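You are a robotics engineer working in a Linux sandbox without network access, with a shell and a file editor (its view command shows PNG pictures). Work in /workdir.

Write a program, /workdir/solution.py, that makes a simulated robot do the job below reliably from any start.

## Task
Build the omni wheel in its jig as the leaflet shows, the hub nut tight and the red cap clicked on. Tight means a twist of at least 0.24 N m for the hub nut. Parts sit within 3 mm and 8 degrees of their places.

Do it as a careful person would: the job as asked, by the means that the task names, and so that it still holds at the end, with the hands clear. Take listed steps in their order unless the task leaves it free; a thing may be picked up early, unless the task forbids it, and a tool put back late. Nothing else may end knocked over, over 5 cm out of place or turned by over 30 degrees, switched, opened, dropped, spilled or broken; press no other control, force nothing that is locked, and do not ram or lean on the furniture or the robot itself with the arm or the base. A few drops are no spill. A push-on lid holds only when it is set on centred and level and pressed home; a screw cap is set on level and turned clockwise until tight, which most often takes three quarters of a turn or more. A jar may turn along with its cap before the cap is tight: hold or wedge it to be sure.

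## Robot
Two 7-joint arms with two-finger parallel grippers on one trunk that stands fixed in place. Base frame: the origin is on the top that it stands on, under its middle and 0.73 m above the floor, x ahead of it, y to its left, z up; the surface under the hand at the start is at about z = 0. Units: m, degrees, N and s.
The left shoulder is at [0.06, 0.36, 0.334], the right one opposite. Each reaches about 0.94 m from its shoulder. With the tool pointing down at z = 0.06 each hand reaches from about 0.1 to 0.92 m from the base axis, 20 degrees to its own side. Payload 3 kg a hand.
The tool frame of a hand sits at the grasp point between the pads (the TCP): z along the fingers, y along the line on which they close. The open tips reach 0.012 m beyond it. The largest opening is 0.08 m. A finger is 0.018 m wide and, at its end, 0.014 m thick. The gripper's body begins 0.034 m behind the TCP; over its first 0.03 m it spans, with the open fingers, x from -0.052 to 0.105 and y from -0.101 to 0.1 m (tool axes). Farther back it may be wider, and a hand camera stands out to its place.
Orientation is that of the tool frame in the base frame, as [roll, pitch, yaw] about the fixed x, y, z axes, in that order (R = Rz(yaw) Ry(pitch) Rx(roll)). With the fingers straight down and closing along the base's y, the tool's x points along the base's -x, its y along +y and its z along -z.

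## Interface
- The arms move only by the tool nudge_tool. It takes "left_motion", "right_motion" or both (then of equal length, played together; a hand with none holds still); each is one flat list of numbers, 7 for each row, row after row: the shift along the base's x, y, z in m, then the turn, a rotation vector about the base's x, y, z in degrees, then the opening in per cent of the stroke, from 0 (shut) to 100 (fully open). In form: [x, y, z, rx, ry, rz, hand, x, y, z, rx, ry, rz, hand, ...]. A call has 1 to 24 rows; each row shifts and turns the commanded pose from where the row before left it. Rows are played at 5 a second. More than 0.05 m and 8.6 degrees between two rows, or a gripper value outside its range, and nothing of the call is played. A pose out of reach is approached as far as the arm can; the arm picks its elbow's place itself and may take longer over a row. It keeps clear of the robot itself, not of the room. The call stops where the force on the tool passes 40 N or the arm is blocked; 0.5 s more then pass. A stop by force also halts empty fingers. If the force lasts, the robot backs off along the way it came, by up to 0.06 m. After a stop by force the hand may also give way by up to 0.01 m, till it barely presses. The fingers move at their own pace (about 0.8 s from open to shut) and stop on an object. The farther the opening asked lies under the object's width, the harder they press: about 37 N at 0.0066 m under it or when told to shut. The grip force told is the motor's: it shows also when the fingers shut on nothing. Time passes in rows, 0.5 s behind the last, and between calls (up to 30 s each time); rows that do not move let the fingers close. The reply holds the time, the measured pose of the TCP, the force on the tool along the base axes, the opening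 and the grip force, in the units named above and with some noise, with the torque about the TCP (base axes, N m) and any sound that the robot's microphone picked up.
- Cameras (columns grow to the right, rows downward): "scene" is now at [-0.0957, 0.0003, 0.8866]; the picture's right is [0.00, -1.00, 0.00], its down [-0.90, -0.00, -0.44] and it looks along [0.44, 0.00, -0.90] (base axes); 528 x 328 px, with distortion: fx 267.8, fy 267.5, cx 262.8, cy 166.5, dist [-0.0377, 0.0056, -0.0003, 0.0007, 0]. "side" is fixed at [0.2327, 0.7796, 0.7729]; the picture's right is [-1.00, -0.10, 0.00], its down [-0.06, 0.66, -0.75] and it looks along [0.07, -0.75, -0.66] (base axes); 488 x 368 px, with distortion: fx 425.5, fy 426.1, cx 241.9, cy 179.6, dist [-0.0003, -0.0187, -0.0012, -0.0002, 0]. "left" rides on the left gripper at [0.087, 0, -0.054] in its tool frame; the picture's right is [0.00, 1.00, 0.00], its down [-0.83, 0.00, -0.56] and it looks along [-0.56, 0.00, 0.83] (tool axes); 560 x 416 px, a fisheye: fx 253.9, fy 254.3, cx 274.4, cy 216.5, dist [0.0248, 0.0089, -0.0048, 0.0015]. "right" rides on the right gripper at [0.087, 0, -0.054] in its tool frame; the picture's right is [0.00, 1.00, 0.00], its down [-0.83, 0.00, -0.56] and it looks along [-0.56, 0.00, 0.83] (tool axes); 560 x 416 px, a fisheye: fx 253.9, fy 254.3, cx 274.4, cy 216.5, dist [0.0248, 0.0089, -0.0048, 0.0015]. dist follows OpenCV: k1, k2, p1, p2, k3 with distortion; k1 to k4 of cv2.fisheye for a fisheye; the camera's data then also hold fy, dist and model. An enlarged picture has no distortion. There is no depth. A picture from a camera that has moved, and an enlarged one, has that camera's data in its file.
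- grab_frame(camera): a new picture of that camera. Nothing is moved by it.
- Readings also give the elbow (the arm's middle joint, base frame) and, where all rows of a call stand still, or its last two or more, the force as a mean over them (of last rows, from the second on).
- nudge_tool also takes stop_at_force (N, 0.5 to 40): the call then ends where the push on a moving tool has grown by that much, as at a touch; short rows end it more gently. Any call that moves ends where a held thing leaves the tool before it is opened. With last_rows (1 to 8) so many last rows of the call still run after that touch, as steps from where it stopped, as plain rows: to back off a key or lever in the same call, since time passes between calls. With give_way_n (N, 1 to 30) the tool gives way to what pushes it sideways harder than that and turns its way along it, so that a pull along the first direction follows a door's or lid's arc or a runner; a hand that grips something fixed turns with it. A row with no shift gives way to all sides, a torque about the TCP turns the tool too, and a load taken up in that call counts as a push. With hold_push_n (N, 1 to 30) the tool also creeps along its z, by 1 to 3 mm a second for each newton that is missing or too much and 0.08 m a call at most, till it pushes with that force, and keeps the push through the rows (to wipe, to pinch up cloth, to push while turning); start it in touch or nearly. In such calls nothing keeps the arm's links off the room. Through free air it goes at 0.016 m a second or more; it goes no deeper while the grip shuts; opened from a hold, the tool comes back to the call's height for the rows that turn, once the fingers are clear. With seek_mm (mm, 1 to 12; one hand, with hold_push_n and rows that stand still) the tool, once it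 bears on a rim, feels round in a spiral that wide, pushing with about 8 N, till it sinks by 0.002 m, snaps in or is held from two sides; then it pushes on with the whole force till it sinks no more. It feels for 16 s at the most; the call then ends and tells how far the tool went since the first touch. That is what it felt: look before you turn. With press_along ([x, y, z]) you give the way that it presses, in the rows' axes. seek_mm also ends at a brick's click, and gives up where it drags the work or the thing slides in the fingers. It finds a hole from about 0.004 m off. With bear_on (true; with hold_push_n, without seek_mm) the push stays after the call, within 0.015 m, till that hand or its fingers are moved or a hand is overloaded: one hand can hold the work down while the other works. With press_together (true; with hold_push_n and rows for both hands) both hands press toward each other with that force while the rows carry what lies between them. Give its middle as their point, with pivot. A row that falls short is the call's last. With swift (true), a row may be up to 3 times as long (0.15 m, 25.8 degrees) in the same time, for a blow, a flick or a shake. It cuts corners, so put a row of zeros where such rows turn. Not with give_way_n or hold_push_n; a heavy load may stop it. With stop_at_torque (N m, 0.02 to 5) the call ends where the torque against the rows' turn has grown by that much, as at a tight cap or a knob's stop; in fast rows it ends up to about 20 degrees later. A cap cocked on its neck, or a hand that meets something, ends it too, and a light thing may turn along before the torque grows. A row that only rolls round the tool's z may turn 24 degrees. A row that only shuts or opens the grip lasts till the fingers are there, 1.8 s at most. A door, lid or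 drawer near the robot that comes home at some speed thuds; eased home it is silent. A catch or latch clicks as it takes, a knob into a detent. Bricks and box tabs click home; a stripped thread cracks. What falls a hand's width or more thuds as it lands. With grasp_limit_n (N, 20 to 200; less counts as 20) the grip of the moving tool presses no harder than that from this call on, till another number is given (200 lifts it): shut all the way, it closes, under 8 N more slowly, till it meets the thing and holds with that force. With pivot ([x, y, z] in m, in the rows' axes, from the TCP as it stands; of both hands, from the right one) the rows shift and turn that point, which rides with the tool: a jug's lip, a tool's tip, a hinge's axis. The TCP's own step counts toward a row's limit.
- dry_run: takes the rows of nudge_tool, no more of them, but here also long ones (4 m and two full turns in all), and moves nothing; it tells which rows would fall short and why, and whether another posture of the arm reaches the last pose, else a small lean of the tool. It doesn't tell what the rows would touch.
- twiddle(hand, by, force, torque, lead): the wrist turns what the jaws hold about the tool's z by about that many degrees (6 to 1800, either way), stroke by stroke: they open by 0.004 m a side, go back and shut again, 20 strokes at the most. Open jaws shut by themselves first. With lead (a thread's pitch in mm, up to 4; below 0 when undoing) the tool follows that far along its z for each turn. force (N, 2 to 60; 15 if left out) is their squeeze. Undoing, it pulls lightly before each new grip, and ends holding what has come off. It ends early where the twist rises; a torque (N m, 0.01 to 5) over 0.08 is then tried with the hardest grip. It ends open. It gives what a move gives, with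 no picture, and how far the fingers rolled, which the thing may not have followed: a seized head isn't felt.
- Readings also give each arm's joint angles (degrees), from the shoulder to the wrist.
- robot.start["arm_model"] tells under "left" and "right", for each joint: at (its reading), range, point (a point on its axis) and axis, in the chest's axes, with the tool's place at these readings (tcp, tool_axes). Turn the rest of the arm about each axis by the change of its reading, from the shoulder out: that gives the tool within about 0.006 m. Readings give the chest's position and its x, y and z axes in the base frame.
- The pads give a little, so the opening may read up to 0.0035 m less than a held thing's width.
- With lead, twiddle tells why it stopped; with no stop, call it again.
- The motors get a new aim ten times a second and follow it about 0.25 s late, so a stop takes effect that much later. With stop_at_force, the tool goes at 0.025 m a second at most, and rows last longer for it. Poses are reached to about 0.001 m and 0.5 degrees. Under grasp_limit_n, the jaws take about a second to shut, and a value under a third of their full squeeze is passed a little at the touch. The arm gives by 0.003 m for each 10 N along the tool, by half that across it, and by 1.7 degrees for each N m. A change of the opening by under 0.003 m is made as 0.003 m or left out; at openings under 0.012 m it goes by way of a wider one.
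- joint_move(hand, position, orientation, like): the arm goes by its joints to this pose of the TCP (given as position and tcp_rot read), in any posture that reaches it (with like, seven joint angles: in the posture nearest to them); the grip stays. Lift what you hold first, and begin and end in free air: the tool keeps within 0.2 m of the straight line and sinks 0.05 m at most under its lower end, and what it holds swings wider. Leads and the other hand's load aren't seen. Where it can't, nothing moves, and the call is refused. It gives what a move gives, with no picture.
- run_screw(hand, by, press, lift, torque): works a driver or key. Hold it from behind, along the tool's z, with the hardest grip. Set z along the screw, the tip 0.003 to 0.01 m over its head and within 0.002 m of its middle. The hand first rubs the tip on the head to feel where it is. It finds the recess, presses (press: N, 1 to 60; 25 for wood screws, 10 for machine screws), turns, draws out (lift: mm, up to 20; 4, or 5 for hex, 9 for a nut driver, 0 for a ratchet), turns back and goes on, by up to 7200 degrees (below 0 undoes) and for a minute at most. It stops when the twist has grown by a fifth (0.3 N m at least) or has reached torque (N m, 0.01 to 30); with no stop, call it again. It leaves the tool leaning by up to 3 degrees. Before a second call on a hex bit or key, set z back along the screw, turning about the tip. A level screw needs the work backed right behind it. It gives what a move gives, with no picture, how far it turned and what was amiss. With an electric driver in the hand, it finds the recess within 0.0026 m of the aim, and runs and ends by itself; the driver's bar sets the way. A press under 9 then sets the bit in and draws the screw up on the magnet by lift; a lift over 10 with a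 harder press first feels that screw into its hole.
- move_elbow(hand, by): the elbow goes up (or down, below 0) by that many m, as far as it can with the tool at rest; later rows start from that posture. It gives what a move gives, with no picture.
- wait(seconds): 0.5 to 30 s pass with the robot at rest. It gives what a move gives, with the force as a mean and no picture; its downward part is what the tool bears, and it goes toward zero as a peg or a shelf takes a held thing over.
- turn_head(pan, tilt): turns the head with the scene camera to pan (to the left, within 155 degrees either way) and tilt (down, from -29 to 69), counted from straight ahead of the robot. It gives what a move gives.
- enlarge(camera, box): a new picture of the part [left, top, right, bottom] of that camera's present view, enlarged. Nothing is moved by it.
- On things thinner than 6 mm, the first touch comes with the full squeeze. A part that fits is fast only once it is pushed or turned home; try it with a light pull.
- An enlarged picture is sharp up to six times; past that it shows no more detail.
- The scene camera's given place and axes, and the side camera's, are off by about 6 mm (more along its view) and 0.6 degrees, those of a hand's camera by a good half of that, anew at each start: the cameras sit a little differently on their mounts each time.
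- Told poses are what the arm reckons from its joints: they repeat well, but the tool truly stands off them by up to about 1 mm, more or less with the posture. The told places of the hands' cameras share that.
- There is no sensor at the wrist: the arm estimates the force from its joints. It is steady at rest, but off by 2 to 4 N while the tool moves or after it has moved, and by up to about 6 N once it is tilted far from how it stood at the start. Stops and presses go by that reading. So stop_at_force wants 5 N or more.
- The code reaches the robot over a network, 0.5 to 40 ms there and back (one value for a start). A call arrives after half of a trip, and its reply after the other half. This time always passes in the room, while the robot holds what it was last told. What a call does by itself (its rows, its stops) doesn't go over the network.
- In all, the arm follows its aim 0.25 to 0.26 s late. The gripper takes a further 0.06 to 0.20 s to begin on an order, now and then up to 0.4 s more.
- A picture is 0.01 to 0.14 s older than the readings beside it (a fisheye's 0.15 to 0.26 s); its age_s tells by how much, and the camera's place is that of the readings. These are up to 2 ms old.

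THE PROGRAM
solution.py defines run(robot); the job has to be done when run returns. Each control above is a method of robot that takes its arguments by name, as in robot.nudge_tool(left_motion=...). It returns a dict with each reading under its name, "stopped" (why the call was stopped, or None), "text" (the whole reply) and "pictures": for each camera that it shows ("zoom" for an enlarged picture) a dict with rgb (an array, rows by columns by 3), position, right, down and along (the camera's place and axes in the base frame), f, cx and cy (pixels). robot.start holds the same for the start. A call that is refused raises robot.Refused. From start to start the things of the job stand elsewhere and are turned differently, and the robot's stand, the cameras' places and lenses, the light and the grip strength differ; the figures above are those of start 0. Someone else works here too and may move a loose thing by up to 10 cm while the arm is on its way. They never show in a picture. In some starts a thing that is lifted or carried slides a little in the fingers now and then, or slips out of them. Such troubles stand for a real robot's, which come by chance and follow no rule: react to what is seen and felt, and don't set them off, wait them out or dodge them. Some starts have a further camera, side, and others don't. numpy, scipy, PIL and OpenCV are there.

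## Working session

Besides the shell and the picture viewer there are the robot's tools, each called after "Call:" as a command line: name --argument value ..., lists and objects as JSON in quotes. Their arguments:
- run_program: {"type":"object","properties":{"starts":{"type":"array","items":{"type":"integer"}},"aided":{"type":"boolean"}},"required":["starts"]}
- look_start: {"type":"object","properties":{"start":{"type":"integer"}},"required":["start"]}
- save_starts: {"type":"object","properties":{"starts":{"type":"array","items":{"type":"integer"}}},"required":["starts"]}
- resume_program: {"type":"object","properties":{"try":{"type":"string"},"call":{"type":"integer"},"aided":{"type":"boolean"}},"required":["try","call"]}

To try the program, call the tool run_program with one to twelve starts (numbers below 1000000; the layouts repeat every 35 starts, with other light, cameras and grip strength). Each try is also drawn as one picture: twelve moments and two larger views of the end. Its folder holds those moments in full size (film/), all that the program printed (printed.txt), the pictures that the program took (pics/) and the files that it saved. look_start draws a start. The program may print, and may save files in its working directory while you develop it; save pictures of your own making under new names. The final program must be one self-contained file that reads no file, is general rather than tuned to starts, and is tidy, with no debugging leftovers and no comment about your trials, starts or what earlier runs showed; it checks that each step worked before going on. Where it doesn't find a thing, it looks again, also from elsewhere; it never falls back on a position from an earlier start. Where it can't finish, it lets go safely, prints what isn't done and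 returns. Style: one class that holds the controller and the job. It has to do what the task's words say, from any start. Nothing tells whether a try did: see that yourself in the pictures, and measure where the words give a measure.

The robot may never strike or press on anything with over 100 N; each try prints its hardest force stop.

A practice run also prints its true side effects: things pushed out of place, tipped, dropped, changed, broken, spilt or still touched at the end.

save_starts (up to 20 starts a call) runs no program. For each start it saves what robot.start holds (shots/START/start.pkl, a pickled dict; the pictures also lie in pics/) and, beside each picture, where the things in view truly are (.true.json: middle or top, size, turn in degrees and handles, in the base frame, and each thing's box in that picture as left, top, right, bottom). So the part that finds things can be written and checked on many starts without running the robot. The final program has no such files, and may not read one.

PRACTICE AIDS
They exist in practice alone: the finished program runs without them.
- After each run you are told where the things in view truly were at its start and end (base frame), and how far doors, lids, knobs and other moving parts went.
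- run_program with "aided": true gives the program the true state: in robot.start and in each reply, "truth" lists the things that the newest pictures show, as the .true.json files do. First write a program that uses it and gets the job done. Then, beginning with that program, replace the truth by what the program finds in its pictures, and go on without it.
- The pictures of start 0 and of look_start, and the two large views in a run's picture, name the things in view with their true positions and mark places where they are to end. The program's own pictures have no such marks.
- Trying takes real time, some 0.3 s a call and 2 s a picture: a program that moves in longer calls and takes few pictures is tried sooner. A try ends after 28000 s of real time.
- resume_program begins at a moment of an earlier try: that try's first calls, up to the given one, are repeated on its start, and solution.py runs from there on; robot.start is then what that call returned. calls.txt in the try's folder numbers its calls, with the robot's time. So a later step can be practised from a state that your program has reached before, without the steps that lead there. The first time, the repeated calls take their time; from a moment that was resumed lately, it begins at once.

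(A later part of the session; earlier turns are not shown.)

```bash
cd /workdir && sed -n 1,440p src/f_job.py
```

```text
# ------------------------------------------------------------------ the job

class WheelBuilder:
    """Finds the parts and puts them together in the jig, each with the hand that reaches it best.
    A step that cannot be done raises RuntimeError."""

    def __init__(self, robot):
        self.robot, self.state, self.settled = robot, robot.start, True
        self.random = np.random.default_rng(0)
        self.things, self.steps = make_things(), make_steps()
        self.scene_error = pose()
        self.barred, self.table, self.rack_may_move = [], None, True
        self.clicks, self.twist = 0, 0.0
        self.arms = {}
        if robot.start["time"] > 0: return  #DBG
        for hand in HANDS:
            lens = robot.start["pictures"][hand]
            self.arms[hand] = Record(lens=lens, mount=inverse(self.tool(hand)) @ told_camera(lens), twist=np.zeros(6),
                                     aim=self.tool(hand), opening=STROKE, load=None)

    def log(self, *words):  #DBG
        def show(w):  #DBG
            if isinstance(w, np.ndarray) and w.shape == (4, 4):  #DBG
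                e = Rotation.from_matrix(w[:3, :3]).as_euler("xyz", degrees=True)  #DBG
                return "(%.1f %.1f %.1f | %.1f %.1f %.1f)" % (*(w[:3, 3] / MM), *e)  #DBG
            if isinstance(w, np.ndarray):  #DBG
                return "[" + " ".join(("%.1f" % x).replace(".0", "") for x in w.ravel()) + "]"  #DBG
            return "%.2f" % w if isinstance(w, (float, np.floating)) else str(w)  #DBG
        with open("log.txt", "a") as f:  #DBG
            print("%6.1f" % self.state["time"], *map(show, words), file=f)  #DBG

    def dump(self, k):  #DBG
        import pickle  #DBG
        self.act("wait", seconds=0.5); self.log("dump", k)  #DBG
        pickle.dump(dict(k=k, arms=self.arms, scene_error=self.scene_error, ground=self.table, twist=self.twist, things={t.name: (t.pose, t.slot, t.fixed) for t in self.things.values()}), open("state_%.1f.pkl" % self.state["time"], "wb"))  #DBG

    def resume(self):  #DBG
        import pickle, glob  #DBG
        if self.arms: return 0  #DBG
        d = pickle.load(open(sorted(glob.glob("/workdir/runs/*/state_%.1f.pkl" % self.state["time"]))[-1], "rb"))  #DBG
        self.arms, self.scene_error, self.table = d["arms"], d["scene_error"], d["ground"]  #DBG
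        for n, (p, s, f) in d["things"].items(): t = self.things[n]; t.pose, t.slot, t.fixed, t.belief = p, s if s is None else min(SLOTS, key=lambda x: apart(x, s)), f, 1  #DBG
        self.twist = d.get("twist", 0)  #DBG
        return d["k"] or 1e-9 and -1  #DBG

    def sketch(self, picture, shape, place, others, name):  #DBG
        self.count = getattr(self, "count", 0) + 1  #DBG
        im = np.clip(picture.lens["rgb"][:, :, ::-1] * (120 / max(np.median(picture.lens["rgb"]), 60)), 0, 255).astype(np.uint8).copy()  #DBG
        for p in edges_in(picture, shape, place, others)[0][::2]:  #DBG
            cv2.circle(im, tuple(np.rint(p * 8).astype(int).tolist()), 8, (0, 255, 0), -1, cv2.LINE_AA, 3)  #DBG
        cv2.imwrite("v%03d_%d_%s.jpg" % (self.count, self.state["time"], name.replace(" ", "_")), im)  #DBG

    # -------------------------------------------------------------- readings and moves

    def tool(self, hand):
        axes = Rotation.from_euler("xyz", self.state[hand + "_tcp_rot"], degrees=True)
        return frame(self.state[hand + "_position"], axes.as_matrix())

    def joints(self, hand):
        return np.array(self.state[hand + "_joint angles"])

    def gap(self, hand):
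        return self.state[hand + "_finger_gap"]

    def act(self, control, **arguments):
        """Calls one of the robot's controls; tells whether it ran to its end."""
        self.state, self.settled = getattr(self.robot, control)(**arguments), False
        self.clicks += any(sound in str(self.state.get("heard")) for sound in ("snap", "click"))
        if self.state["stopped"]:  #DBG
            self.log("     stopped:", *[self.tool(h) for h in HANDS if "left the tool" in self.state["stopped"] and self.arms[h].load], str(self.state["stopped"]).replace("the force on the tool changed by as much as was asked; the commanded pose now lies on the row's line, as far along as the tool got", "touch")[:200])  #DBG
        for text in self.state["text"].split("\n"):  #DBG
            if "sound" in text or "heard" in text:  #DBG
                self.log("     SOUND", text, self.state.get("heard"))  #DBG
        return not self.state["stopped"]

    def settle(self):
        if not self.settled:
            self.act("wait", seconds=0.5)
            self.settled = True

    def rows_to(self, hand, goal, pitch):
        arm = self.arms[hand]
        shift = goal[:3, 3] - arm.aim[:3, 3]
        turn = Rotation.from_matrix(goal[:3, :3] @ arm.aim[:3, :3].T).as_rotvec(degrees=True)
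        count = int(max(np.linalg.norm(shift) / pitch, np.linalg.norm(turn) / 6)) + 1
        return np.tile(np.r_[shift / count, turn / count, 100 * arm.opening / STROKE], (count, 1))

    def can_glide(self, hand, goal):
        text = self.robot.dry_run(**{hand + "_motion": self.rows_to(hand, goal, 0.02).ravel().tolist()})["text"]
        if "every row is in reach" not in text:  #DBG
            self.log("     dry run:", text[:300])  #DBG
        return "every row is in reach" in text

    def glide(self, hand, goal, pitch=0.02, **options):
        """Moves the tool along a straight line; tells whether it got to the end."""
        arm, rows = self.arms[hand], self.rows_to(hand, goal, pitch)
        done = all(self.act("nudge_tool", **{hand + "_motion": rows[k:k + 24].ravel().tolist()}, **options)
                   for k in range(0, len(rows), 24))
        here, way = self.tool(hand), unit(goal[:3, 3] - arm.aim[:3, 3])
        give = 0.4 * abs(self.state[hand + "_force"][2]) * done
        arm.aim = goal if done else frame(goal[:3, 3] + way * (way @ (here[:3, 3] - goal[:3, 3])), goal[:3, :3])
        if not is_within(arm.aim, here, spread(3, 3, 4 + give, 3, 3, 3)):
            self.log("     off aim", arm.aim, here, self.state["text"][-200:])  #DBG
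            arm.aim, done = here, False
        return done

    def rise(self, hand, height, pitch=0.02):
        return self.glide(hand, raised(self.arms[hand].aim, height), pitch)

    def roll(self, hand, angle):
        """Turns the tool about its z till the arm's last joint stands at about this angle."""
        turn = (angle - self.joints(hand)[6]) * MIRROR[hand][1]
        for _ in range(3):
            self.glide(hand, self.arms[hand].aim @ pose(yaw=turn / 3))

    def set_fingers(self, hand, opening):
        self.arms[hand].opening = opening
        self.glide(hand, self.arms[hand].aim)

    def swing(self, hand, joints):
        """Moves the joints straight to a posture, in pieces; tells whether they got there."""
        start = self.joints(hand)
        count = int(np.abs((joints - start) / [40, 30, 40, 30, 50, 50, 90]).max()) + 1
        for posture in np.linspace(start, joints, count + 1)[1:]:
            tool = forward(hand, posture)[0]
            try:
                done = self.act("joint_move", hand=hand, position=tool[:3, 3].tolist(), like=posture.tolist(),
                                orientation=Rotation.from_matrix(tool[:3, :3]).as_euler("xyz", degrees=True).tolist())
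            except self.robot.Refused:
                import sys; self.log("     refused", hand, start, posture, sys.exc_info()[1])  #DBG
                return False
            self.arms[hand].aim = tool if done else self.tool(hand)
            if not done:
                return False
        if np.abs(self.joints(hand) - joints).max() > 10:  #DBG
            self.log("     other posture", hand, joints, self.joints(hand))  #DBG
        return True

    def follow_route(self, hand, joints):
        """Takes an arm to a posture by a clear way; tells whether it got there. Right beside the
        robot's own body the hand goes straight up and down, as the joints cannot be swung there."""
        height, goal = self.clear_above(hand, self.joints(hand))[0], forward(hand, joints)[0]
        if height:
            self.rise(hand, height)
        height, joints = self.clear_above(hand, joints)
        for detour in range(5):
            route = self.route(hand, joints, detour)
            if len(route) and all(self.swing(hand, posture) for posture in route):
                return not height or self.can_glide(hand, goal) and self.glide(hand, goal, stop_at_force=12)
        self.log("     NO WAY", hand, self.joints(hand), joints)  #DBG
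        return False

    def park(self, hands=HANDS):
        for hand in hands:
            if np.abs(self.joints(hand) - PARKED).max() > 8 and not self.follow_route(hand, PARKED):
                raise RuntimeError(f"the {hand} arm cannot get out of the way")

    def travel(self, way):
        """Takes a hand to the start of a way, with the other one parked; tells whether it got there."""
        self.park([hand for hand in HANDS if hand != way.hand])
        arrived = self.follow_route(way.hand, way.joints)
        if not arrived:
            self.barred.append((way.hand, way.tool))
        return arrived

    # -------------------------------------------------------------- keeping clear

    def known(self):
        return [thing for thing in self.things.values() if thing.pose is not None]

    def clearance(self, hand, joints, gap, near=None):
        """For each posture, the room that the arm has from the robot and from all else. When it is
        at work near some things, the fingers and their load may touch these and the table."""
        tool, centres = forward(hand, joints)
        load, tips = self.arms[hand].load, finger_balls(gap)
        if load is not None:
            tips = np.vstack([tips, np.insert(carry(load.pose, load.part.shape.points[::9]), 3, 0, axis=1)])
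        balls = np.vstack([hand_balls(), tips])
        points = balls[:, :3] @ np.swapaxes(tool[:, :3, :3], 1, 2) + tool[:, None, :3, 3]
        own = [between_balls(points, balls[:, 3], centres[:, UPPER], RADII[UPPER]),
               (from_trunk(points) - balls[:, 3]).min(1), (from_trunk(centres[:, FAR]) - RADII[FAR]).min(1)]
        points, radii = np.concatenate([centres[:, OUTER], points], 1), np.r_[RADII[OUTER], balls[:, 3]]
        other = HANDS[hand == "left"]
        other_tool, other_centres = forward(other, self.joints(other) if near is None else PARKED)
        own.append(between_balls(points, radii, np.vstack([other_centres, carry(other_tool, [[0, 0, -0.06]])]),
                                 np.r_[RADII, 0.11]) - 0.02)

        def least(distances, may_touch):
            return (distances - radii)[:, :-len(tips) if may_touch else None].min(1)

        room = [least(points[..., 2] - 0.02, False) if near is None else least(points[..., 2], True)]
        for thing in self.known():
            local = carry(inverse(thing.pose), points)
            if thing.name == "leaflet":
                room.append(least(np.minimum(thing.shape.distance(local) - 0.015, 0.26 - local[..., 1]), False))
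            elif (np.linalg.norm(local - thing.shape.middle, axis=-1) - radii).min() < thing.shape.radius + 0.03:
                room.append(least(thing.shape.distance(local), thing.name in (near or ())))
        return np.stack([np.min(own, 0), np.min(room, 0)], 1)

    def above(self, hand, joints, height):
        """The posture nearest to this one that has the tool higher by so much, or else the same."""
        choice = postures(hand, raised(forward(hand, joints)[0], height)) if height > 0.01 else ()
        return choice[np.abs(choice - joints).sum(1).argmin()] if len(choice) else joints

    def clear_above(self, hand, joints):
        """How far a hand has to rise from a posture to be well clear of the robot, and its posture there."""
        heights = np.arange(5) * 0.03
        choice = np.array([self.above(hand, joints, height) for height in heights])
        best = (np.minimum(self.clearance(hand, choice, self.gap(hand))[:, 0], 14 * MM) - heights / 30).argmax()
        return heights[best], choice[best]

    def route(self, hand, end, detour):
        """The shortest clear way to a posture by way of others; a detour shuns the plainest ways."""
        start, gap = self.joints(hand), self.gap(hand)
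        nodes = [start, end, PARKED]
        for posture in (start, end, (start + end) / 2):
            for level in (0.11, 0.16, 0.22, 0.3, 0.4):
                higher = self.above(hand, posture, level - forward(hand, posture)[0][2, 3])
                if higher is not posture:
                    nodes.append(posture := higher)
        count = 25 * (1 + detour)
        mixes = self.random.dirichlet([0.7] * 3, count) @ nodes[:3] + self.random.normal(0, 15, (count, 7))
        nodes = np.vstack([nodes, np.clip(mixes, LOWEST + 5, HIGHEST - 5)])
        clear = self.clearance(hand, nodes, gap)
        usable = (clear > (-4 * MM, 15 * MM)).all(1) | (np.arange(len(nodes)) < 3)
        nodes, clear = nodes[usable], clear[usable]
        lengths = np.linalg.norm((nodes[:, None] - nodes) * [1, 1, 1, 1, 0.6, 0.6, 0.3], axis=2) + 10
        lengths *= self.random.uniform(1, 1 + detour, lengths.shape)
        lengths[0, 1] *= not detour
        checked = set()
        while True:
            before, path = dijkstra(lengths, indices=0, return_predecessors=True)[1], [1]
            while path[0] > 0:
                path.insert(0, before[path[0]])
            if path[0] < 0:
                return []
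            legs = [leg for leg in zip(path, path[1:]) if leg not in checked]
            if not legs:
                if len(path) > 2:  #DBG
                    self.log("     via", hand, *[forward(hand, nodes[k])[0] for k in path[1:-1]])  #DBG
                return nodes[path[1:]]
            a, b = legs[0]
            checked.add((a, b))
            along = np.linspace(nodes[a], nodes[b], int(lengths[a, b] / 2) + 2)
            need = np.minimum((5 * MM, 25 * MM), np.minimum(clear[a], clear[b]) - 2 * MM)
            if (self.clearance(hand, along, gap) < need).any():
                lengths[a, b] = lengths[b, a] = 0

    def reach(self, hand, tool, lift=0.0, gap=STROKE, near=()):
        """The best posture from which a hand can go straight down by lift to a pose, or None."""
        if any(hand == other and is_within(tool, place, spread(*[10] * 6)) for other, place in self.barred):
            return None
        ends = []
        for place in (tool, raised(tool, lift)):
            choice = postures(hand, place)
            choice = choice[awkwardness(choice) < 9]
            if not len(choice):
                return None
            clear = self.clearance(hand, choice, gap, near)
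            cost = awkwardness(choice) + 2 * (np.maximum(0, 1 - clear / (15 * MM)) ** 2).sum(1)
            ends.append((choice, np.where((clear > (-14 * MM, 0)).all(1), cost, np.inf)))
        (low, low_cost), (high, high_cost) = ends
        change = np.abs(low[:, None] - high).max(2)
        cost = (low_cost[:, None] + high_cost) / 2 + (change / 35) ** 3 + np.abs(high - self.joints(hand)).sum(1) / 500
        best = np.unravel_index(cost.argmin(), cost.shape)
        return Record(hand=hand, tool=tool, joints=high[best[1]], cost=cost[best]) if cost[best] < 15 else None

    def best_way(self, hand, part, place, grip, lift, near):
        """The best way for a hand to a grip on a part that is at a place, or None."""
        return cheapest([self.reach(hand, likeness @ grip.pose, lift, grip.opening, near)
                         for likeness in likenesses(part.shape, place)])

    def way_to_seat(self, hand, part, grip, step):
        seat = raised(self.things[step.base].pose @ step.seat, part.let_go)
        near = [thing.name for thing in self.known() if thing.fixed]
        return self.best_way(hand, part, seat, grip, part.hover - part.let_go, near)

    def touching(self, part, place):
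        """The names of a part and of the things that it touches at a place."""
        return [part.name] + [thing.name for thing in self.known() if thing.name != "leaflet" and
                              thing.shape.distance(carry(inverse(thing.pose) @ place, part.shape.points)).min() < MM]

    def way_to_part(self, hand, part, grip):
        way = self.best_way(hand, part, part.pose, grip, HOVER, self.touching(part, part.pose))
        if way:
            way.part, way.grip = part, grip
            way.cost += grip.cost
        return way

    # -------------------------------------------------------------- looking

    def view(self, hand):
        arm = self.arms[hand]
        return make_view(arm.lens, twisted(self.tool(hand) @ arm.mount, arm.twist))

    def enlarge(self, camera, box):
        self.settle()
        data = self.robot.enlarge(camera=camera, box=box.tolist())["pictures"]["zoom"]
        if camera == "scene":
            return make_picture(data, self.scene_error @ told_camera(data))
        picture = make_picture(data, twisted(told_camera(data), self.arms[camera].twist))
        picture.tool = told_camera(data) @ inverse(self.arms[camera].mount)
        return picture

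    def blockers(self, hand, name):
        """What may stand between a hand's camera and a thing."""
        tool, load = self.tool(hand), self.arms[hand].load
        others = [(thing.shape, thing.pose) for thing in self.known()
                  if thing.name != name and apart(thing.pose, tool) < 0.13]
        if load is not None and load.part.name != name:
            others.append((load.part.shape, tool @ load.pose))
        return others + [(fingers_shape(self.gap(hand)), tool)]

    def measure(self, hand, thing, prior, span, sigma):
        """Fits a thing in a close-up of the place where it should be."""
        shape, round_about = self.shape_of(thing), np.r_[np.ones(5), thing.shape.period > 0]
        box = box_round(self.view(hand), carry(prior, shape.points), 4 * MM + span[:3].max())
        if box is None:
            raise RuntimeError(f"the {hand} camera does not face the {thing.name}")
        picture = self.enlarge(hand, box)
        others = self.blockers(hand, thing.name)
        seen = max((fit(picture, shape, prior, share * span * round_about, sigma * round_about, others)
                    for share in (0, 0.3, 1)), key=lambda seen: seen.score)
        seen.picture = picture
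        self.log("   see", thing.name, seen.pose, "off", twist_between(prior, seen.pose) / spread(*[1] * 6), "score", seen.score, "cover", seen.cover)  #DBG
        self.sketch(picture, shape, seen.pose, self.blockers(hand, thing.name), thing.name)  #DBG
        import pickle; pickle.dump(dict(name=thing.name, hand=hand, lens=picture.lens, camera=picture.camera, tool=picture.tool, prior=prior, span=span, sigma=sigma, pose=seen.pose, score=seen.score, gap=self.gap(hand), time=self.state["time"], poses={t.name: t.pose for t in self.known()}, slots=[t.name for t in self.things.values() if t.slot is not None], load=self.arms[hand].load and (self.arms[hand].load.part.name, self.arms[hand].load.pose)), open("m%03d.pkl" % self.count, "wb"))  #DBG
        return seen

    def shape_of(self, thing):
        """What is to be seen of a thing: the rack comes with its rollers."""
        if thing.name != "rack":
            return thing.shape
        rollers = [(part.shape, part.slot) for part in self.things.values() if part.slot is not None]
        return joined([(thing.shape, pose())] + rollers, thing.shape.period)

    def put(self, thing, place):
        """Notes where a thing is; the rollers in the rack go with it."""
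        thing.pose = place if thing.pose is None else nearest_likeness(thing.shape, place, thing.pose)
        for part in self.things.values():
            if thing.name == "rack" and part.slot is not None:
                part.pose = thing.pose @ part.slot

    def plan_view(self, camera, view, low, high, tiles, pitch):
        """A plan of the table between two corners, from enlarged tiles of a camera's view."""
        x, y = np.meshgrid(*np.linspace(low, high, 25).T)
        box = box_round(view, np.stack([x.ravel(), y.ravel(), 0 * x.ravel()], 1), 0.01)
        plan = make_plan([self.enlarge(camera, tile) for tile in tiles_of(box, tiles)],
                         low - 0.05, high + (0.25, 0.1), pitch)
        for hand in HANDS:
            column = np.array([(0, -0.36, 0.03), (0.06, -0.36, 0.03), (0.06, -0.36, 0.12), (0.06, -0.36, 0.22)])
            for centre in np.vstack([column * MIRROR[hand], forward(hand, self.joints(hand))[1]]):
                rule_out(plan, centre + 0.06 * np.vstack([np.eye(3), -np.eye(3)]))
        rule_out(plan, np.array(list(itertools.product((-0.1, 0.06), (-0.03, 0.03), (0, 0.12)))))
        return plan

    def identify(self, plan, wanted, low, high):
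        """Looks for things in a plan view, one after the other; tells which of them remain in doubt."""
        for thing in self.known():
            if thing.name not in wanted and thing.belief > thing.least:
                rule_out(plan, carry(thing.pose, thing.shape.points))
        for thing in (self.things[name] for name in wanted):
            shape = self.shape_of(thing)
            hits = [seen for rest in thing.rests[:None if thing.astray or thing.misses else 1]
                    for seen in hunt(plan, shape, rest, low, high, 6)
                    if (not thing.colours or colour_at(plan, shape, seen.pose) in thing.colours)
                    and sum(apart(seen.pose, miss) < 0.02 for miss in thing.misses) < 2]
            self.log("      hits", thing.name, *["%.2f%s(%.0f %.0f %.0f)" % (s.score, colour_at(plan, shape, s.pose)[0], *(s.pose[:2, 3] / MM), yaw_of(s.pose)) for s in hits[:3]])  #DBG
            best = max(hits, key=lambda seen: seen.score, default=None)
            if best and best.score > min(thing.least, thing.belief):
                self.put(thing, best.pose)
                thing.belief = best.score
                if best.score > thing.least:
                    rule_out(plan, carry(thing.pose, shape.points))
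        cv2.imwrite("plan_%d.jpg" % self.state["time"], np.clip(plan.lens["rgb"][:, :, ::-1] * (0.8 + 0.5 * plan.open[..., None]), 0, 255).astype(np.uint8))  #DBG
        return [name for name in wanted if self.things[name].belief <= self.things[name].least]

    def survey(self, wanted):
        """Looks over the whole table with the head's camera; tells what remains in doubt."""
        self.park()
        self.act("turn_head", pan=0, tilt=64)
        self.settle()
        data = self.robot.grab_frame(camera="scene")["pictures"]["scene"]
        view = make_view(data, self.scene_error @ told_camera(data))
        plan = self.plan_view("scene", view, TABLE_LOW, TABLE_HIGH, 3, 1.25 * MM)
        return self.identify(plan, wanted, TABLE_LOW, TABLE_HIGH)

    def look_round(self, wanted):
        """Looks with the hands' cameras where the arms' columns hide the table from the head."""
        for hand in HANDS:
            y = -0.52 * MIRROR[hand][1]
            way = wanted and self.reach(hand, pose(0.36, y, 0.32, 180) @ DOWN)
            if way and self.travel(way):
                low, high = np.array([-0.08, y - 0.2]), np.array([0.5, y + 0.2])
                wanted = self.identify(self.plan_view(hand, self.view(hand), low, high, 2, MM), wanted, low, high)
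        return wanted

    def search_again(self, thing):
        """Looks for all the loose things anew, as one of them is not where it was."""
        thing.belief, thing.pose = NO_BELIEF, None
        wanted = [other.name for other in self.things.values() if not other.fixed and other.slot is None]
        wanted.sort(key=lambda name: name != thing.name or len(thing.misses) < 3)
        if thing.name in self.survey(wanted):
            self.look_round([thing.name])
        if thing.pose is None:
            raise RuntimeError(f"the {thing.name} is nowhere to be seen")

    def calibrate(self, hand):
        """Finds how a hand's camera sits on its mount by looking at the jig from all sides;
        returns the jig's pose."""
        arm, jig = self.arms[hand], self.things["jig"]
        away = unit((jig.pose[:3, 3] - SHOULDER * MIRROR[hand])[:2])
        for shift in (0, 0.04, 0.08):
            over = pose(*(jig.pose[:2, 3] + shift * away), 0.14, yaw_of(jig.pose))
            ways = [self.reach(hand, over @ pose(yaw=yaw) @ DOWN) for yaw in range(0, 360, 45)]
            ways = sorted((way for way in ways if way and way.cost < 6), key=lambda way: way.joints[6])
            if len(ways) >= 4:
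                break
        sightings, guess = [], jig.pose
        for k in sorted({round(share * (len(ways) - 1)) for share in np.linspace(0, 1, 4) if ways}):
            if not self.travel(ways[k]):
                continue
            doubt = 14 if sightings else 28
            seen = self.measure(hand, jig, guess, spread(doubt, doubt, 18, 0, 0, 3), spread(20, 20, 12, 0.6, 0.6, 3))
            if seen.score > 0.4:
                sightings.append((seen.picture.camera, inverse(seen.picture.camera) @ seen.pose, seen.information))
                guess = pose(*seen.pose[:2, 3], 0, yaw_of(seen.pose))
        if len(sightings) < 2:
            raise RuntimeError("the jig was not seen from near by")
        arm.twist, place, agreeing = solve_mount(sightings, guess)
        if agreeing < 2:
            raise RuntimeError(f"the {hand} camera's views of the jig do not agree")
        self.log("calibrated", hand, arm.twist / spread(*[1] * 6), place)  #DBG
        return place

    def take_stock(self):
        """Finds all the things, and sets the head's camera right by what the hands see of the jig."""
        self.survey([name for name in self.things if name not in ROLLERS])
        for thing in (self.things["leaflet"], self.things["jig"]):
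            if thing.belief <= thing.least:
```

```bash
cd /workdir && sed -n 441,881p src/f_job.py
```

```text
                self.search_again(thing)
            thing.fixed = True
        for hand in HANDS:
            correction = self.calibrate(hand) @ inverse(self.things["jig"].pose)
            self.scene_error = correction @ self.scene_error
            for thing in self.known():
                thing.pose = correction @ thing.pose
        self.look_round([thing.name for thing in self.things.values()
                         if thing.belief <= thing.least and thing.slot is None and not thing.fixed])
        points = np.vstack([carry(thing.pose, thing.shape.points) for thing in self.known()]
                           + [(0.06, -0.45, 0), (0.06, 0.45, 0)])
        self.table = cv2.convexHull(points[points[:, 2] < 0.03, :2].astype(np.float32))

    # -------------------------------------------------------------- picking

    def ways_for(self, step, parts):
        """The ways to parts for a step: with grips that lead on to the seat, or else with movers."""
        ways = []
        for hand, grip in itertools.product(HANDS, parts[0].grips):
            onward = self.way_to_seat(hand, parts[0], grip, step)
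            for way in filter(None, [self.way_to_part(hand, part, grip) for part in parts if onward]):
                way.cost, way.is_final = way.cost + onward.cost, True
                ways.append(way)
        if least_cost(ways) > 7:
            for hand, part, grip in itertools.product(HANDS, parts, parts[0].movers):
                if way := self.way_to_part(hand, part, grip):
                    way.cost, way.is_final = way.cost + 5, False
                    ways.append(way)
        return ways

    def choose(self, step):
        """The best way to a part for this step."""
        parts = [self.things[name] for name in step.parts if not self.things[name].fixed]
        parts = [part for part in parts if part.astray] or parts
        for part in parts:
            if part.pose is None:
                self.search_again(part if part.slot is None else self.things["rack"])
        ways = self.ways_for(step, parts)
        if least_cost(ways) > 7.5 and self.rack_may_move and all(part.slot is not None for part in parts):
            self.shift_rack(step, parts)
            ways = self.ways_for(step, parts)
        if not ways:
            raise RuntimeError("no hand reaches the part")
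        return cheapest(ways)

    def room_at(self, points, things):
        return np.min([thing.shape.distance(carry(inverse(thing.pose), points)) for thing in things], 0)

    def best_shift(self, step, rollers):
        """The small shift of the rack, if any, after which its rollers are easiest to reach."""
        rack = self.things["rack"]
        start, rim = rack.pose, carry(rack.pose, rack.shape.points * (1, 1, 0.2))
        others = [thing for thing in self.known() if thing is not rack and thing.slot is None]
        options = []
        for shift in RACK_SHIFT * spin(2, np.arange(0, 360, 30))[..., 0]:
            swept = np.vstack([rim + share * shift for share in (0.4, 0.7, 1)])
            if self.room_at(swept, others).min() > 4 * MM and from_trunk(swept).min() > from_trunk(rim).min(initial=0.01):
                self.put(rack, pose(*shift) @ start)
                cost = sum(least_cost(self.ways_for(step, [roller])) for roller in rollers)
                options.append(Record(shift=pose(*shift), cost=cost))
        self.put(rack, start)
        return cheapest(options).shift if options else None

    def shift_rack(self, step, rollers):
        """Takes the rack by its inner rails and draws it a little aside, once at the most."""
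        rack = self.things["rack"]
        for attempt in range(4):
            ways = [self.way_to_part(hand, rack, grip) for hand in HANDS for grip in rack.movers]
            shift, way = self.best_shift(step, rollers), cheapest(ways)
            self.log("shift rack", shift, way and way.cost)  #DBG
            if shift is None or way is None:
                return
            if self.grasp(way) is not None:
                held = inverse(self.tool(way.hand)) @ rack.pose
                self.glide(way.hand, shift @ self.arms[way.hand].aim, 4 * MM, stop_at_force=15)
                self.put(rack, self.tool(way.hand) @ held)
                self.rack_may_move, self.barred = False, []
                self.set_fingers(way.hand, way.grip.opening)
                self.rise(way.hand, HOVER)
                return

    def spot(self, hand, part):
        """Measures a part from above, after the rack if it lies there; tells whether it is there."""
        span, sigma = spread(12, 12, 0, 0, 0, 8), spread(10, 10, 0.5, 0.1, 0.1, 8)
        for thing in ([] if part.slot is None else [self.things["rack"]]) + [part]:
            if thing.astray:
                span, sigma = spread(15, 15, 5, 0, 0, 12), spread(15, 15, 3, 4, 4 * (part.name not in ROLLERS), 12)
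            seen = self.measure(hand, thing, thing.pose, span, sigma)
            if seen.score < 0.45:
                thing.misses.append(thing.pose)
                if len(thing.misses) > 1:
                    thing.slot = None
                if thing.slot is None:
                    self.search_again(thing)
                else:
                    thing.astray = True
                return False
            self.put(thing, seen.pose)
            thing.belief, span = 1.0, spread(2, 2, 0, 0, 0, 2)
        return True

    def grasp(self, way):
        """Shuts the fingers on a thing; returns its pose, or None if they are not on it."""
        hand, part, grip = way.hand, way.part, way.grip
        self.log("pick", part.name, hand, way.tool, way.joints, way.cost)  #DBG
        if not self.travel(way):
            return None
        self.set_fingers(hand, grip.opening)
        if not self.spot(hand, part):
            return None
        place = nearest_likeness(part.shape, part.pose, way.tool @ inverse(grip.pose))
        tool = place @ grip.pose
        if not self.reach(hand, tool, HOVER, grip.opening, self.touching(part, place)):
            return None
        self.glide(hand, raised(tool, HOVER))
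        if not (self.can_glide(hand, tool) and self.glide(hand, tool, stop_at_force=9)):
            self.barred.append((hand, tool))
            self.glide(hand, raised(tool, HOVER))
            return None
        seen = self.measure(hand, part, place, spread(4, 4, 0, 0, 0, 4), spread(4, 4, 0.5, 0.1, 0.1, 4))
        if seen.score > 0.4:
            centred = frame(np.r_[(seen.pose @ grip.pose)[:2, 3], tool[2, 3]], (seen.pose @ grip.pose)[:3, :3])
            if not is_within(centred, self.tool(hand), spread(1, 0.7, 5, 5, 5, 1.5)):
                self.glide(hand, centred, stop_at_force=9)
            self.set_fingers(hand, 0)
            self.log("   gap", self.gap(hand) / MM, self.state[hand + "_gripper_force"])  #DBG
            if -4.5 * MM < self.gap(hand) - grip.width < 2.5 * MM:
                return place
            self.set_fingers(hand, grip.opening)
        self.glide(hand, raised(tool, HOVER))
        return None

    def pick(self, way):
        """Takes a part from the table; tells whether it is in the hand."""
        hand, part, place = way.hand, way.part, self.grasp(way)
        if place is not None:
            self.arms[hand].load = Record(part=part, grip=way.grip, pose=inverse(way.grip.pose), gap=self.gap(hand),
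                                          origin=place, slot=part.slot)
            part.pose, part.slot, part.astray, part.misses = None, None, False, []
            self.rise(hand, 10 * MM, 3 * MM)
            self.rise(hand, HOVER - 10 * MM)
        return self.is_holding(hand)

    def is_holding(self, hand):
        """Tells whether the part is still in the hand; if not, notes where it should have fallen."""
        arm, load = self.arms[hand], self.arms[hand].load
        if load is not None and self.gap(hand) < load.gap - 6 * MM:
            self.log("LOST", arm.load.part.name, self.tool(hand)); self.robot.grab_frame(camera=hand)  #DBG
            part, place = load.part, self.tool(hand) @ load.pose
            is_back = apart(place, load.origin) < 0.015
            part.pose, part.slot = (load.origin, load.slot) if is_back else (self.landing(part, place), None)
            part.astray, arm.load = True, None
        return arm.load is not None

    def landing(self, part, place):
        """Where a part comes to rest, on the table or on another thing, if it sinks from a place."""
        lowest = pose(*place[:2, 3], 0, yaw_of(place)) @ part.rests[0]
        for height in np.arange(0.12, 0, -2 * MM):
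            if len(self.touching(part, raised(lowest, height))) > 1:
                return raised(lowest, height)
        return lowest

    def free_places(self, part, near):
        """Where a part may be laid, the best first, as poses and slots: the rack's empty slots for a
        roller, and places among the things on the table where it would lie clear of all."""
        for slot in SLOTS * (part.name in ROLLERS):
            if not any(thing.slot is slot for thing in self.things.values()):
                yield self.things["rack"].pose @ slot, slot
        x, y = np.meshgrid(np.arange(0.16, 0.62, 0.02), np.arange(-0.5, 0.51, 0.02))
        spots = np.stack([x.ravel(), y.ravel(), 0 * x.ravel()], 1)
        room = np.min([self.room_at(spots, self.known()), from_trunk(spots) - 0.05,
                       self.room_at(spots, [self.things["leaflet"]]) - 0.05], 0)
        radius = np.hypot(*part.shape.points[:, :2].T).max()
        merit = np.minimum(room - radius, 0.05) - 0.08 * np.linalg.norm(spots - near, axis=1)
        for k, yaw in itertools.product(np.argsort(-merit)[::2], (0, 45)):
            if room[k] > radius + 0.012 and cv2.pointPolygonTest(self.table, spots[k, :2], True) > radius:
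                yield pose(*spots[k, :2], 0, yaw) @ part.rests[0], None

    def way_to_free_place(self, hand):
        """A way to lay the part in the hand where it can be taken with a proper grip."""
        load, ways = self.arms[hand].load, []
        for place, slot in self.free_places(load.part, self.tool(hand)[:3, 3]):
            near = self.touching(load.part, place)
            if way := self.best_way(hand, load.part, place, load.grip, HOVER, near):
                again = [self.best_way(other, load.part, place, load.part.grips[0], HOVER, near) for other in HANDS]
                way.place, way.slot, way.cost = place, slot, max(way.cost - 1.5, least_cost(again))
                ways.append(way)
                if way.cost < 2.5 or len(ways) > 40:
                    break
        if not ways:
            raise RuntimeError(f"there is no free place for the {load.part.name}")
        self.log("set down", load.part.name, cheapest(ways).place, cheapest(ways).joints, cheapest(ways).cost)  #DBG
        return cheapest(ways)

    def set_down(self, hand):
        """Lays the part in the hand in a free place."""
        load, way = self.arms[hand].load, self.way_to_free_place(hand)
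        while not self.travel(way) and self.is_holding(hand):
            way = self.way_to_free_place(hand)
        part, place, slot = load.part, way.place, way.slot
        self.look_at_load(hand)
        if self.is_holding(hand):
            if slot is None:
                place = nearest_likeness(part.shape, place, self.tool(hand) @ load.pose)
                self.glide(hand, raised(place, 20 * MM) @ inverse(load.pose), stop_at_force=9)
                self.glide(hand, raised(place, -5 * MM) @ inverse(load.pose), 2 * MM, stop_at_force=6)
            else:
                place = self.look_at_seat(hand, Record(base="rack", seat=slot))
                self.lower(hand, place, 0)
        if self.is_holding(hand):
            self.let_go(hand)
            part.pose, part.slot = place, slot
        self.glide(hand, raised(way.tool, HOVER))

    # -------------------------------------------------------------- fitting

    def look_at_load(self, hand):
        """Measures how the part sits in the hand; tells whether it is there, as far as can be seen."""
        if not self.is_holding(hand):
            return False
        load = self.arms[hand].load
        sway = 0 if load.part.name in ROLLERS else 12
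        slide = 10 - 8.5 * np.abs(load.grip.pose[:3, 1]) ** 4
        seen = self.measure(hand, load.part, self.tool(hand) @ load.pose,
                            spread(*slide, 0, sway, 0), spread(*slide, 1, sway, 2))
        if seen.score > 0.5 and seen.cover > 0.3:
            load.pose = inverse(seen.picture.tool) @ seen.pose
        return seen.score > 0.5 or seen.cover <= 0.3

    def look_at_seat(self, hand, step):
        """Measures the thing that takes the part in the hand; returns the part's pose on it."""
        load, base = self.arms[hand].load, self.things[step.base]
        seen = self.measure(hand, base, base.pose, spread(3, 3, 0, 0, 0, 2), spread(2, 2, 0.3, 0.2, 0.2, 2))
        if seen.score > 0.4:
            self.put(base, seen.pose)
        return nearest_likeness(load.part.shape, base.pose @ step.seat, self.tool(hand) @ load.pose)

    def lower(self, hand, seat, depth):
        """Feeds the part in the hand down to a height over its seat, pecking round about where it
        meets an edge; tells whether it got there."""
        load = self.arms[hand].load

        def height():
            return (self.tool(hand) @ load.pose)[2, 3] - seat[2, 3]

        self.glide(hand, raised(seat, height()) @ inverse(load.pose))
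        self.glide(hand, raised(seat, load.part.entry + 3 * MM) @ inverse(load.pose), stop_at_force=9)
        target, slack = seat, 3 * MM if load.part.name in ROLLERS else 1.5 * MM
        for peck in range(10):
            self.glide(hand, raised(target, depth - 1.5 * MM) @ inverse(load.pose), 2 * MM, stop_at_force=7)
            self.log("   peck", peck, "height", height() / MM, "err", ((self.tool(hand) @ load.pose)[:2, 3] - seat[:2, 3]) / MM, np.array(self.state[hand + "_force"]))  #DBG
            if not self.is_holding(hand) or height() > depth + slack and not self.look_at_load(hand):
                return False
            if height() < depth + slack:
                return True
            aside = 0.45 * np.sqrt(peck) * spin(2, 137.5 * peck)[:2, 0]
            target = pose(*(aside * MM)) @ seat @ pose(yaw=0.8 * np.sin(2.1 * peck))
            self.rise(hand, 2 * MM)
            self.glide(hand, raised(target, height()) @ inverse(load.pose))
        return False

    def let_go(self, hand):
        arm = self.arms[hand]
        part = arm.load.part
        part.pose = self.tool(hand) @ arm.load.pose
        self.set_fingers(hand, arm.load.grip.opening)
        arm.load = None

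    def bring_to_seat(self, hand, step):
        """Lowers the part in the hand onto its seat; returns that, or None if it does not get there."""
        load = self.arms[hand].load
        part, is_fastener = load.part, load.part.name in ("nut", "cap")
        way = self.way_to_seat(hand, part, load.grip, step)
        self.log("fit", part.name, hand, *([way.tool, way.joints, way.cost] if way else []))  #DBG
        if not (way and self.travel(way)):
            return None
        leeway = spread(2, 2, 6, 3, 3, 9) if is_fastener else spread(8, 2, 12, 3, 8, 9)
        for attempt in range(3):
            if not (self.look_at_load(hand) and is_within(inverse(load.grip.pose), load.pose, leeway)):
                return None
            seat = self.look_at_seat(hand, step)
            if self.lower(hand, seat, part.entry if is_fastener else part.let_go):
                return seat
            self.rise(hand, seat[2, 3] + part.hover - (self.tool(hand) @ load.pose)[2, 3])
        return None

    def push_home(self, hand, part, force, stir):
        """Presses on a part's highest point with the shut fingers, which stir round by so much."""
        top = max(carry(part.pose, part.tops), key=lambda point: point[2])
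        near = [thing.name for thing in self.known() if thing.fixed] + [part.name]
        ways = [self.reach(hand, pose(*top, yaw) @ pose(z=12 * MM) @ DOWN, HOVER, 0, near) for yaw in range(0, 360, 15)]
        way = cheapest(ways)
        self.log("   push home", top / MM, way and way.tool)  #DBG
        if way and self.travel(way):
            self.set_fingers(hand, 0)
            self.glide(hand, raised(way.tool, 3 * MM), stop_at_force=9)
            ring = np.vstack([np.zeros((4, 3)), stir * spin(2, np.arange(0, 360, 30))[..., 0], np.zeros((2, 3))])
            rows = np.pad(np.diff(ring, axis=0), ((0, 0), (0, 4)))
            self.act("nudge_tool", **{hand + "_motion": rows.ravel().tolist()}, hold_push_n=force)
            self.log("   pushed", self.tool(hand), np.array(self.state[hand + "_force"]))  #DBG
            self.arms[hand].aim = self.tool(hand)
            self.glide(hand, raised(way.tool, HOVER))
            self.set_fingers(hand, STROKE)

    def see_home(self, hand, part, seat, clicks):
        """Makes sure that a part sits in its seat, with a push if need be; tells whether it does.
        The cap should also have added to the clicks heard."""
        tilt = 4 * (part.name not in ROLLERS)
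        for attempt in range(4):
            seen = self.measure(hand, part, seat, spread(3, 3, 4, 0, 0, 4), spread(3, 3, 3, 3, tilt, 4))
            if seen.score < 0.5:
                seen = self.measure(hand, part, raised(seat, part.entry / 2),
                                    spread(9, 9, 4 + part.entry / 2 / MM, 0, 0, 6), spread(9, 9, 30, 4, tilt, 6))
            if seen.score < 0.4:
                break
            part.pose = seen.pose
            is_silent = part.name == "cap" and self.clicks == clicks and not attempt
            if is_within(seat, seen.pose, spread(2.2, 2.2, 2.2, 5, 5, 5)) and not is_silent:
                part.pose = pose(*seen.pose[:2, 3], seat[2, 3], yaw_of(seen.pose))
                return True
            self.log("NOT SEATED")  #DBG
            if attempt < 3:
                self.push_home(hand, part, *((30, 0) if part.name == "cap" else (7, (1.5 + 1.5 * attempt) * MM)))
        return False

    def fit_part(self, hand, step):
        """Sets the part in the hand on its seat; tells whether it is there."""
        load, clicks = self.arms[hand].load, self.clicks
        part, seat = load.part, self.bring_to_seat(hand, step)
        if seat is not None:
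            goal = seat @ inverse(load.pose)
            if part.name == "nut":
                self.screw_on(hand, goal)
            else:
                if part.name == "cap":
                    self.glide(hand, raised(goal, -10 * MM), MM)
                    self.log("   press", (self.tool(hand)[2, 3] - goal[2, 3]) / MM, np.array(self.state[hand + "_force"]))  #DBG
                    self.glide(hand, goal)
                self.let_go(hand)
            self.rise(hand, goal[2, 3] + part.let_go + 50 * MM - self.arms[hand].aim[2, 3])
        elif self.is_holding(hand):
            self.set_down(hand)
            return False
        else:
            seat = nearest_likeness(part.shape, self.things[step.base].pose @ step.seat, part.pose)
            if part.name == "nut" or apart(part.pose, seat) > 0.01:
                return False
            self.set_fingers(hand, load.grip.opening)
        part.fixed = self.see_home(hand, part, seat, clicks) and not (part.name == "nut" and self.twist < TIGHT_ENOUGH)
        part.astray = not part.fixed
        return part.fixed

    def turn_on(self, hand):
        """Turns the tool a little in the way that tightens; returns the twist that it feels."""
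        self.glide(hand, self.arms[hand].aim @ pose(yaw=2))
        return self.state[hand + "_ft_torque"][2]

    def tighten(self, hand, wrist):
        """Turns the nut on with a hard grip, a little at a time, past this angle of the last joint;
        returns the highest twist that it bore."""
        opening, twists = self.arms[hand].opening, []
        self.roll(hand, np.clip(wrist, LOWEST[6] + 70, HIGHEST[6] - 70) - 50 * MIRROR[hand][1])
        idle = np.median([self.turn_on(hand) for _ in range(5)])
        self.set_fingers(hand, 0)
        while len(twists) < 45 and max(twists, default=0) < TIGHT:
            twists.append(self.turn_on(hand) - idle)
        self.log("      twists", idle, np.rint(np.array(twists) * 100))  #DBG
        self.set_fingers(hand, opening)
        return max(twists)

    def screw_on(self, hand, goal):
        """Runs the nut down the stud, watching how far it has come, and tightens it."""
        arm, wrist = self.arms[hand], self.joints(hand)[6]
        nut, seat = arm.load.part, goal @ arm.load.pose
        self.glide(hand, raised(goal, nut.entry - 4 * MM), MM, stop_at_force=5)
        height = self.tool(hand)[2, 3] - goal[2, 3]
        self.log("   touch at", height / MM, np.array(self.state[hand + "_force"]))  #DBG
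        centred = seat @ arm.load.grip.pose
        nut.pose, arm.opening, arm.load = seat, arm.load.grip.opening, None
        for _ in range(10):
            runs_freely = self.act("twiddle", hand=hand, by=720, force=20, torque=0.1, lead=1.5)
            arm.aim = self.tool(hand)
            self.log("   twiddle", arm.aim, self.state["fingers rolled"], self.state["strokes"], self.joints(hand))  #DBG
            seen = self.measure(hand, nut, raised(seat, max(height - 2 * MM, 0)), spread(3, 3, 5), spread(3, 3, 5, 1, 1))
            if seen.score < 0.3:
                return
            height = seen.pose[2, 3] - seat[2, 3]
            self.glide(hand, raised(nearest_likeness(nut.shape, centred, arm.aim), height))
            if not runs_freely and height < 1.5 * MM:
                self.twist = max(self.twist, self.tighten(hand, wrist))
                if self.twist >= TIGHT_ENOUGH:
                    return
        raise RuntimeError("the nut does not come tight")

    # -------------------------------------------------------------- the whole job

    def do_step(self, step):
        self.log("STEP", step.title)  #DBG
        for attempt in range(25):
            way = self.choose(step)
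            if not self.pick(way):
                continue
            if not way.is_final:
                self.set_down(way.hand)
            elif self.fit_part(way.hand, step):
                return
        raise RuntimeError(f"all tries with the {step.title} failed")

    def withdraw(self):
        """Lays down what the hands hold, if need be right where they are, and takes them out of the way."""
        for hand in filter(self.is_holding, HANDS):
            with suppress(RuntimeError, self.robot.Refused):
                self.set_down(hand)
            if self.is_holding(hand):
                self.glide(hand, raised(self.arms[hand].aim, -self.tool(hand)[2, 3]), stop_at_force=6)
                self.let_go(hand)
                self.rise(hand, HOVER)
        self.park()

    def build(self):
        to_do = list(self.steps)
        try:
            first = self.resume()  #DBG
            if first: self.take_stock = lambda: 0; to_do = to_do[max(first, 0):]  #DBG
            self.take_stock()
            while to_do:
                self.dump(len(self.steps) - len(to_do))  #DBG
                self.do_step(to_do[0])
                del to_do[0]
            print(f"The wheel is built; the nut bore a twist of {self.twist:.2f} N m.")
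        except (RuntimeError, ValueError, self.robot.Refused) as trouble:
            import traceback; self.log("FAILED", trouble, traceback.format_exc())  #DBG
            print(f"Stopped: {trouble}. Not done: {', '.join(step.title for step in to_do)}.")
        try:
            self.withdraw()
        except (RuntimeError, self.robot.Refused) as trouble:
            print(f"The hands are not parked: {trouble}.")


def run(robot):
    WheelBuilder(robot).build()
```

```bash
cd /workdir && awk '$1>=75 && $1<=215' runs/023_start87/log.txt | grep -v refused | cut -c1-200; echo ------; awk '$1>=245 && $1<=300' runs/023_start80/log.txt | grep -v refused | cut -c1-200
```

```text
  75.2    see jig (333.6 95.6 -8.1 | -0.1 0.5 -0.4) off [-1.3 -7.6 -8.1 -0.1 0.5 -0.1] score 0.85 cover 1.00
  75.2 calibrated right [0.2 -1 -10 -0.3 0.2 0.1] (330.4 100.1 0.0 | 0.0 0.0 -0.2)
  76.8 dump 0
  76.8 STEP hub
  76.8 pick hub left (147.9 -254.1 68.4 | 180.0 20.0 55.8) [49 29.1 31.3 122.4 1.1 18.7 -50] 4.37
  89.2    see hub (147.0 -256.4 0.0 | -0.0 0.0 56.4) off [-2.4 -0.5 0 -0 0 0.6] score 0.78 cover 1.00
  90.1      dry run: left hand would fall short: row 3, 4 (row 3: the arm would meet the robot's body; short by 0.009 m and 0.0 degrees; no clear posture reaches the last pose from here; it does with 
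  90.9 pick hub left (146.9 -256.3 69.0 | -180.0 -35.0 -123.7) [40 32.8 43 125 36.9 7.4 94] 6.94
  90.9      via left (524.9 -214.0 369.4 | -179.1 48.3 117.4)
 100.8    see hub (146.5 -256.3 0.2 | -0.1 -0.0 56.6) off [-0.2 0.5 0.2 -0.1 -0 0.3] score 0.65 cover 1.00
 105.8    see hub (146.2 -256.8 0.7 | -0.1 -0.0 56.2) off [-0.6 -0 0.5 0 0 -0.4] score 0.65 cover 1.00
 107.1    gap 15.70 25.20
 109.6 fit hub left (330.4 100.1 77.0 | 180.0 -35.0 179.8) [33.4 11 2.4 140.7 22.2 59.8 19] 0.85
 109.6      via left (332.4 -113.5 203.2 | -168.2 -19.6 -172.9)
 114.9    see hub (330.6 99.1 43.9 | -0.1 -1.1 -0.4) off [0.5 0.1 0.6 0 -1 -0.1] score 0.71 cover 0.91
 114.9    see jig (329.8 100.8 0.1 | -0.0 -0.1 0.2) off [-0.6 0.7 0.1 -0 -0.1 0.4] score 0.86 cover 0.59
 120.0      stopped: stopped in row 7 (left hand): touch
 120.0    peck 0 height 1.50 err [0.8 -0.8] [0.4 -1.4 2.3]
 121.0    see hub (330.1 100.2 9.0 | 0.0 -0.3 -0.2) off [-0.4 0.2 -0.6 0.1 -0.1 -0.2] score 0.74 cover 0.82
 125.4    see hub (329.8 100.0 11.5 | 0.1 -0.2 0.0) off [0 -0.7 3.4 0.1 -0 -0.1] score 0.68 cover 1.00
 125.4 NOT SEATED
 125.4    push home [329.6 99.9 103.9] (329.6 99.9 115.9 | 180.0 0.0 150.0)
 135.4    pushed (330.2 100.1 112.2 | -180.0 0.1 149.9) [-0.3 1.4 5.9]
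 139.5    see hub (331.8 99.1 3.7 | 0.0 -0.2 -3.7) off [2 -1.7 -4.4 0 -0 -3.8] score 0.66 cover 0.83
 139.5 NOT SEATED
 139.5    push home [331.5 99.1 96.1] (331.5 99.1 108.1 | 180.0 0.0 150.0)
 149.3    pushed (331.6 98.9 111.9 | -180.0 0.0 149.9) [0.5 -0.9 5.4]
 152.8    see hub (332.2 99.1 4.1 | -0.1 -0.3 -3.8) off [2.4 -1.7 -4 -0.1 -0.2 -4] score 0.66 cover 0.83
 152.8 NOT SEATED
 152.8    push home [331.6 99.3 96.5] (331.6 99.3 108.5 | 180.0 0.0 150.0)
 162.5    pushed (332.0 99.0 112.0 | 180.0 0.1 150.0) [0.7 -0.5 3.7]
 166.2    see hub (332.1 99.4 3.8 | 0.1 -0.0 -3.9) off [2.3 -1.4 -4.3 0.1 0.1 -4] score 0.66 cover 0.84
 166.2 NOT SEATED
 166.2 pick hub left (332.0 99.3 69.8 | 179.9 0.0 176.1) [41.9 -4.3 1.9 160.5 0.2 23.7 39.8] 0.76
 171.3    see hub (330.0 100.7 6.2 | 0.3 0.3 -0.4) off [-2.2 1.2 2.4 0.2 0.4 3.5] score 0.75 cover 0.93
 176.7    see hub (331.0 100.7 6.5 | 0.3 0.3 0.7) off [1 0 0.3 0 -0 1.1] score 0.64 cover 0.93
 178.8    gap 15.70 24.60
 181.2 fit hub left (329.6 100.8 74.1 | -180.0 0.1 -179.8) [43.8 -0.4 0 161 -0.3 19.3 44.3] 0.11
 182.4      other posture left [43.8 -0.4 0 161 -0.3 19.3 44.3] [32.6 -0.4 11.4 160.9 0 19.7 44.2]
 183.4    see hub (327.5 100.9 45.1 | 0.1 -0.1 0.2) off [-1.8 0.2 2.1 -0.1 -0.2 0] score 0.81 cover 0.94
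 183.4    see jig (329.7 100.5 0.3 | -0.1 -0.2 -0.0) off [-0.1 -0.3 0.2 -0.1 -0.1 -0.2] score 0.76 cover 0.83
 188.6      stopped: stopped in row 7 (left hand): touch
 188.6    peck 0 height -0.43 err [-0.2 -0.1] [2.7 -0.3 0.4]
 191.9    see hub (329.4 100.2 8.4 | -0.0 -0.2 0.1) off [-0.3 -0.2 0.1 0 0 0.1] score 0.70 cover 0.93
 193.2 dump 1
 193.2 STEP blue carrier
 193.2 pick blue carrier right (143.7 90.2 15.0 | -180.0 -0.0 -74.2) [72.8 15.6 5.8 144.9 -4.7 19.6 -23] 2.21
 203.1    see blue carrier (141.8 90.6 0.2 | -0.0 -0.0 15.8) off [-1.8 0.9 0.2 -0 -0 -0.1] score 0.90 cover 1.00
 208.2    see blue carrier (141.9 90.7 0.2 | -0.0 0.1 105.7) off [0 -0.1 0 -0 0.1 -0.1] score 0.89 cover 0.93
 209.9    gap 57.70 25.00
 212.3 fit blue carrier right (329.4 100.2 69.8 | 180.0 0.0 -89.9) [59.7 12.4 0 130.6 -0 36.9 -30.4] 1.01
 212.3      via right (141.9 90.0 110.0 | -179.9 -0.2 -74.1)
------
 251.9    see rack (260.6 -251.7 -0.9 | -0.0 0.1 68.8) off [0.3 -0.3 0.2 -0 -0 -0.1] score 0.80 cover 0.84
 251.9    see roller 7 (234.6 -213.6 19.0 | -0.0 0.1 68.8) off [0.1 -0 0.2 -0 0 0] score 0.83 cover 0.86
 257.1    see roller 7 (234.4 -213.7 19.3 | 0.0 -0.1 -111.1) off [0.2 -0.1 0.3 -0 -0 0.1] score 0.81 cover 0.89
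 258.2    gap 36.90 29.10
 260.6 fit roller 7 left (331.9 -41.6 46.2 | 180.0 0.0 92.5) [55.9 10.6 -0 140.5 -0 28.9 -31.5] 0.26
 263.0    see roller 7 (332.5 -41.6 110.9 | 0.2 0.2 -87.3) off [0.3 0.1 0.3 -0.1 0 0.3] score 0.90 cover 0.57
 263.0    see blue carrier (330.6 0.4 18.1 | 0.1 0.0 1.2) off [0.6 0.1 -0.1 0.1 0 -1.4] score 0.87 cover 0.79
 269.5    peck 0 height -0.35 err [0.2 -0.2] [1.2 -1.9 -0.1]
 272.5    see roller 7 (329.2 -41.8 29.7 | 0.3 0.1 -90.9) off [0.2 -2.3 -0.9 0.3 -0 -2] score 0.74 cover 0.39
 272.5 NOT SEATED
 272.5    push home [329.1 -41.9 41.7] (329.1 -41.9 53.7 | 180.0 0.0 90.0)
 281.7    pushed (329.8 -43.5 52.4 | 179.7 0.3 90.1) [0.3 -3.6 6.7]
 285.6    see roller 7 (330.1 -41.7 29.9 | -0.0 0.1 -90.8) off [0.1 -1.4 -0.6 -0 0 -2] score 0.77 cover 0.47
 286.7 dump 6
 286.7 STEP blue cover
 286.7 pick blue cover left (341.6 162.7 23.5 | 180.0 -0.0 89.3) [35 1.7 -0 165.7 0 12.5 -55.7] 1.24
 286.7      via left (350.2 63.6 160.0 | -179.9 -0.2 89.6)
 291.4    see blue cover (341.9 163.4 -0.1 | -0.0 0.0 -0.6) off [0.3 0.7 -0.1 -0 0 0.1] score 0.89 cover 1.00
 296.4    see blue cover (342.0 163.0 -0.2 | -0.0 0.0 -90.5) off [0.4 0 -0.1 -0 0 0] score 0.83 cover 0.79
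 298.1    gap 30.70 29.10
```

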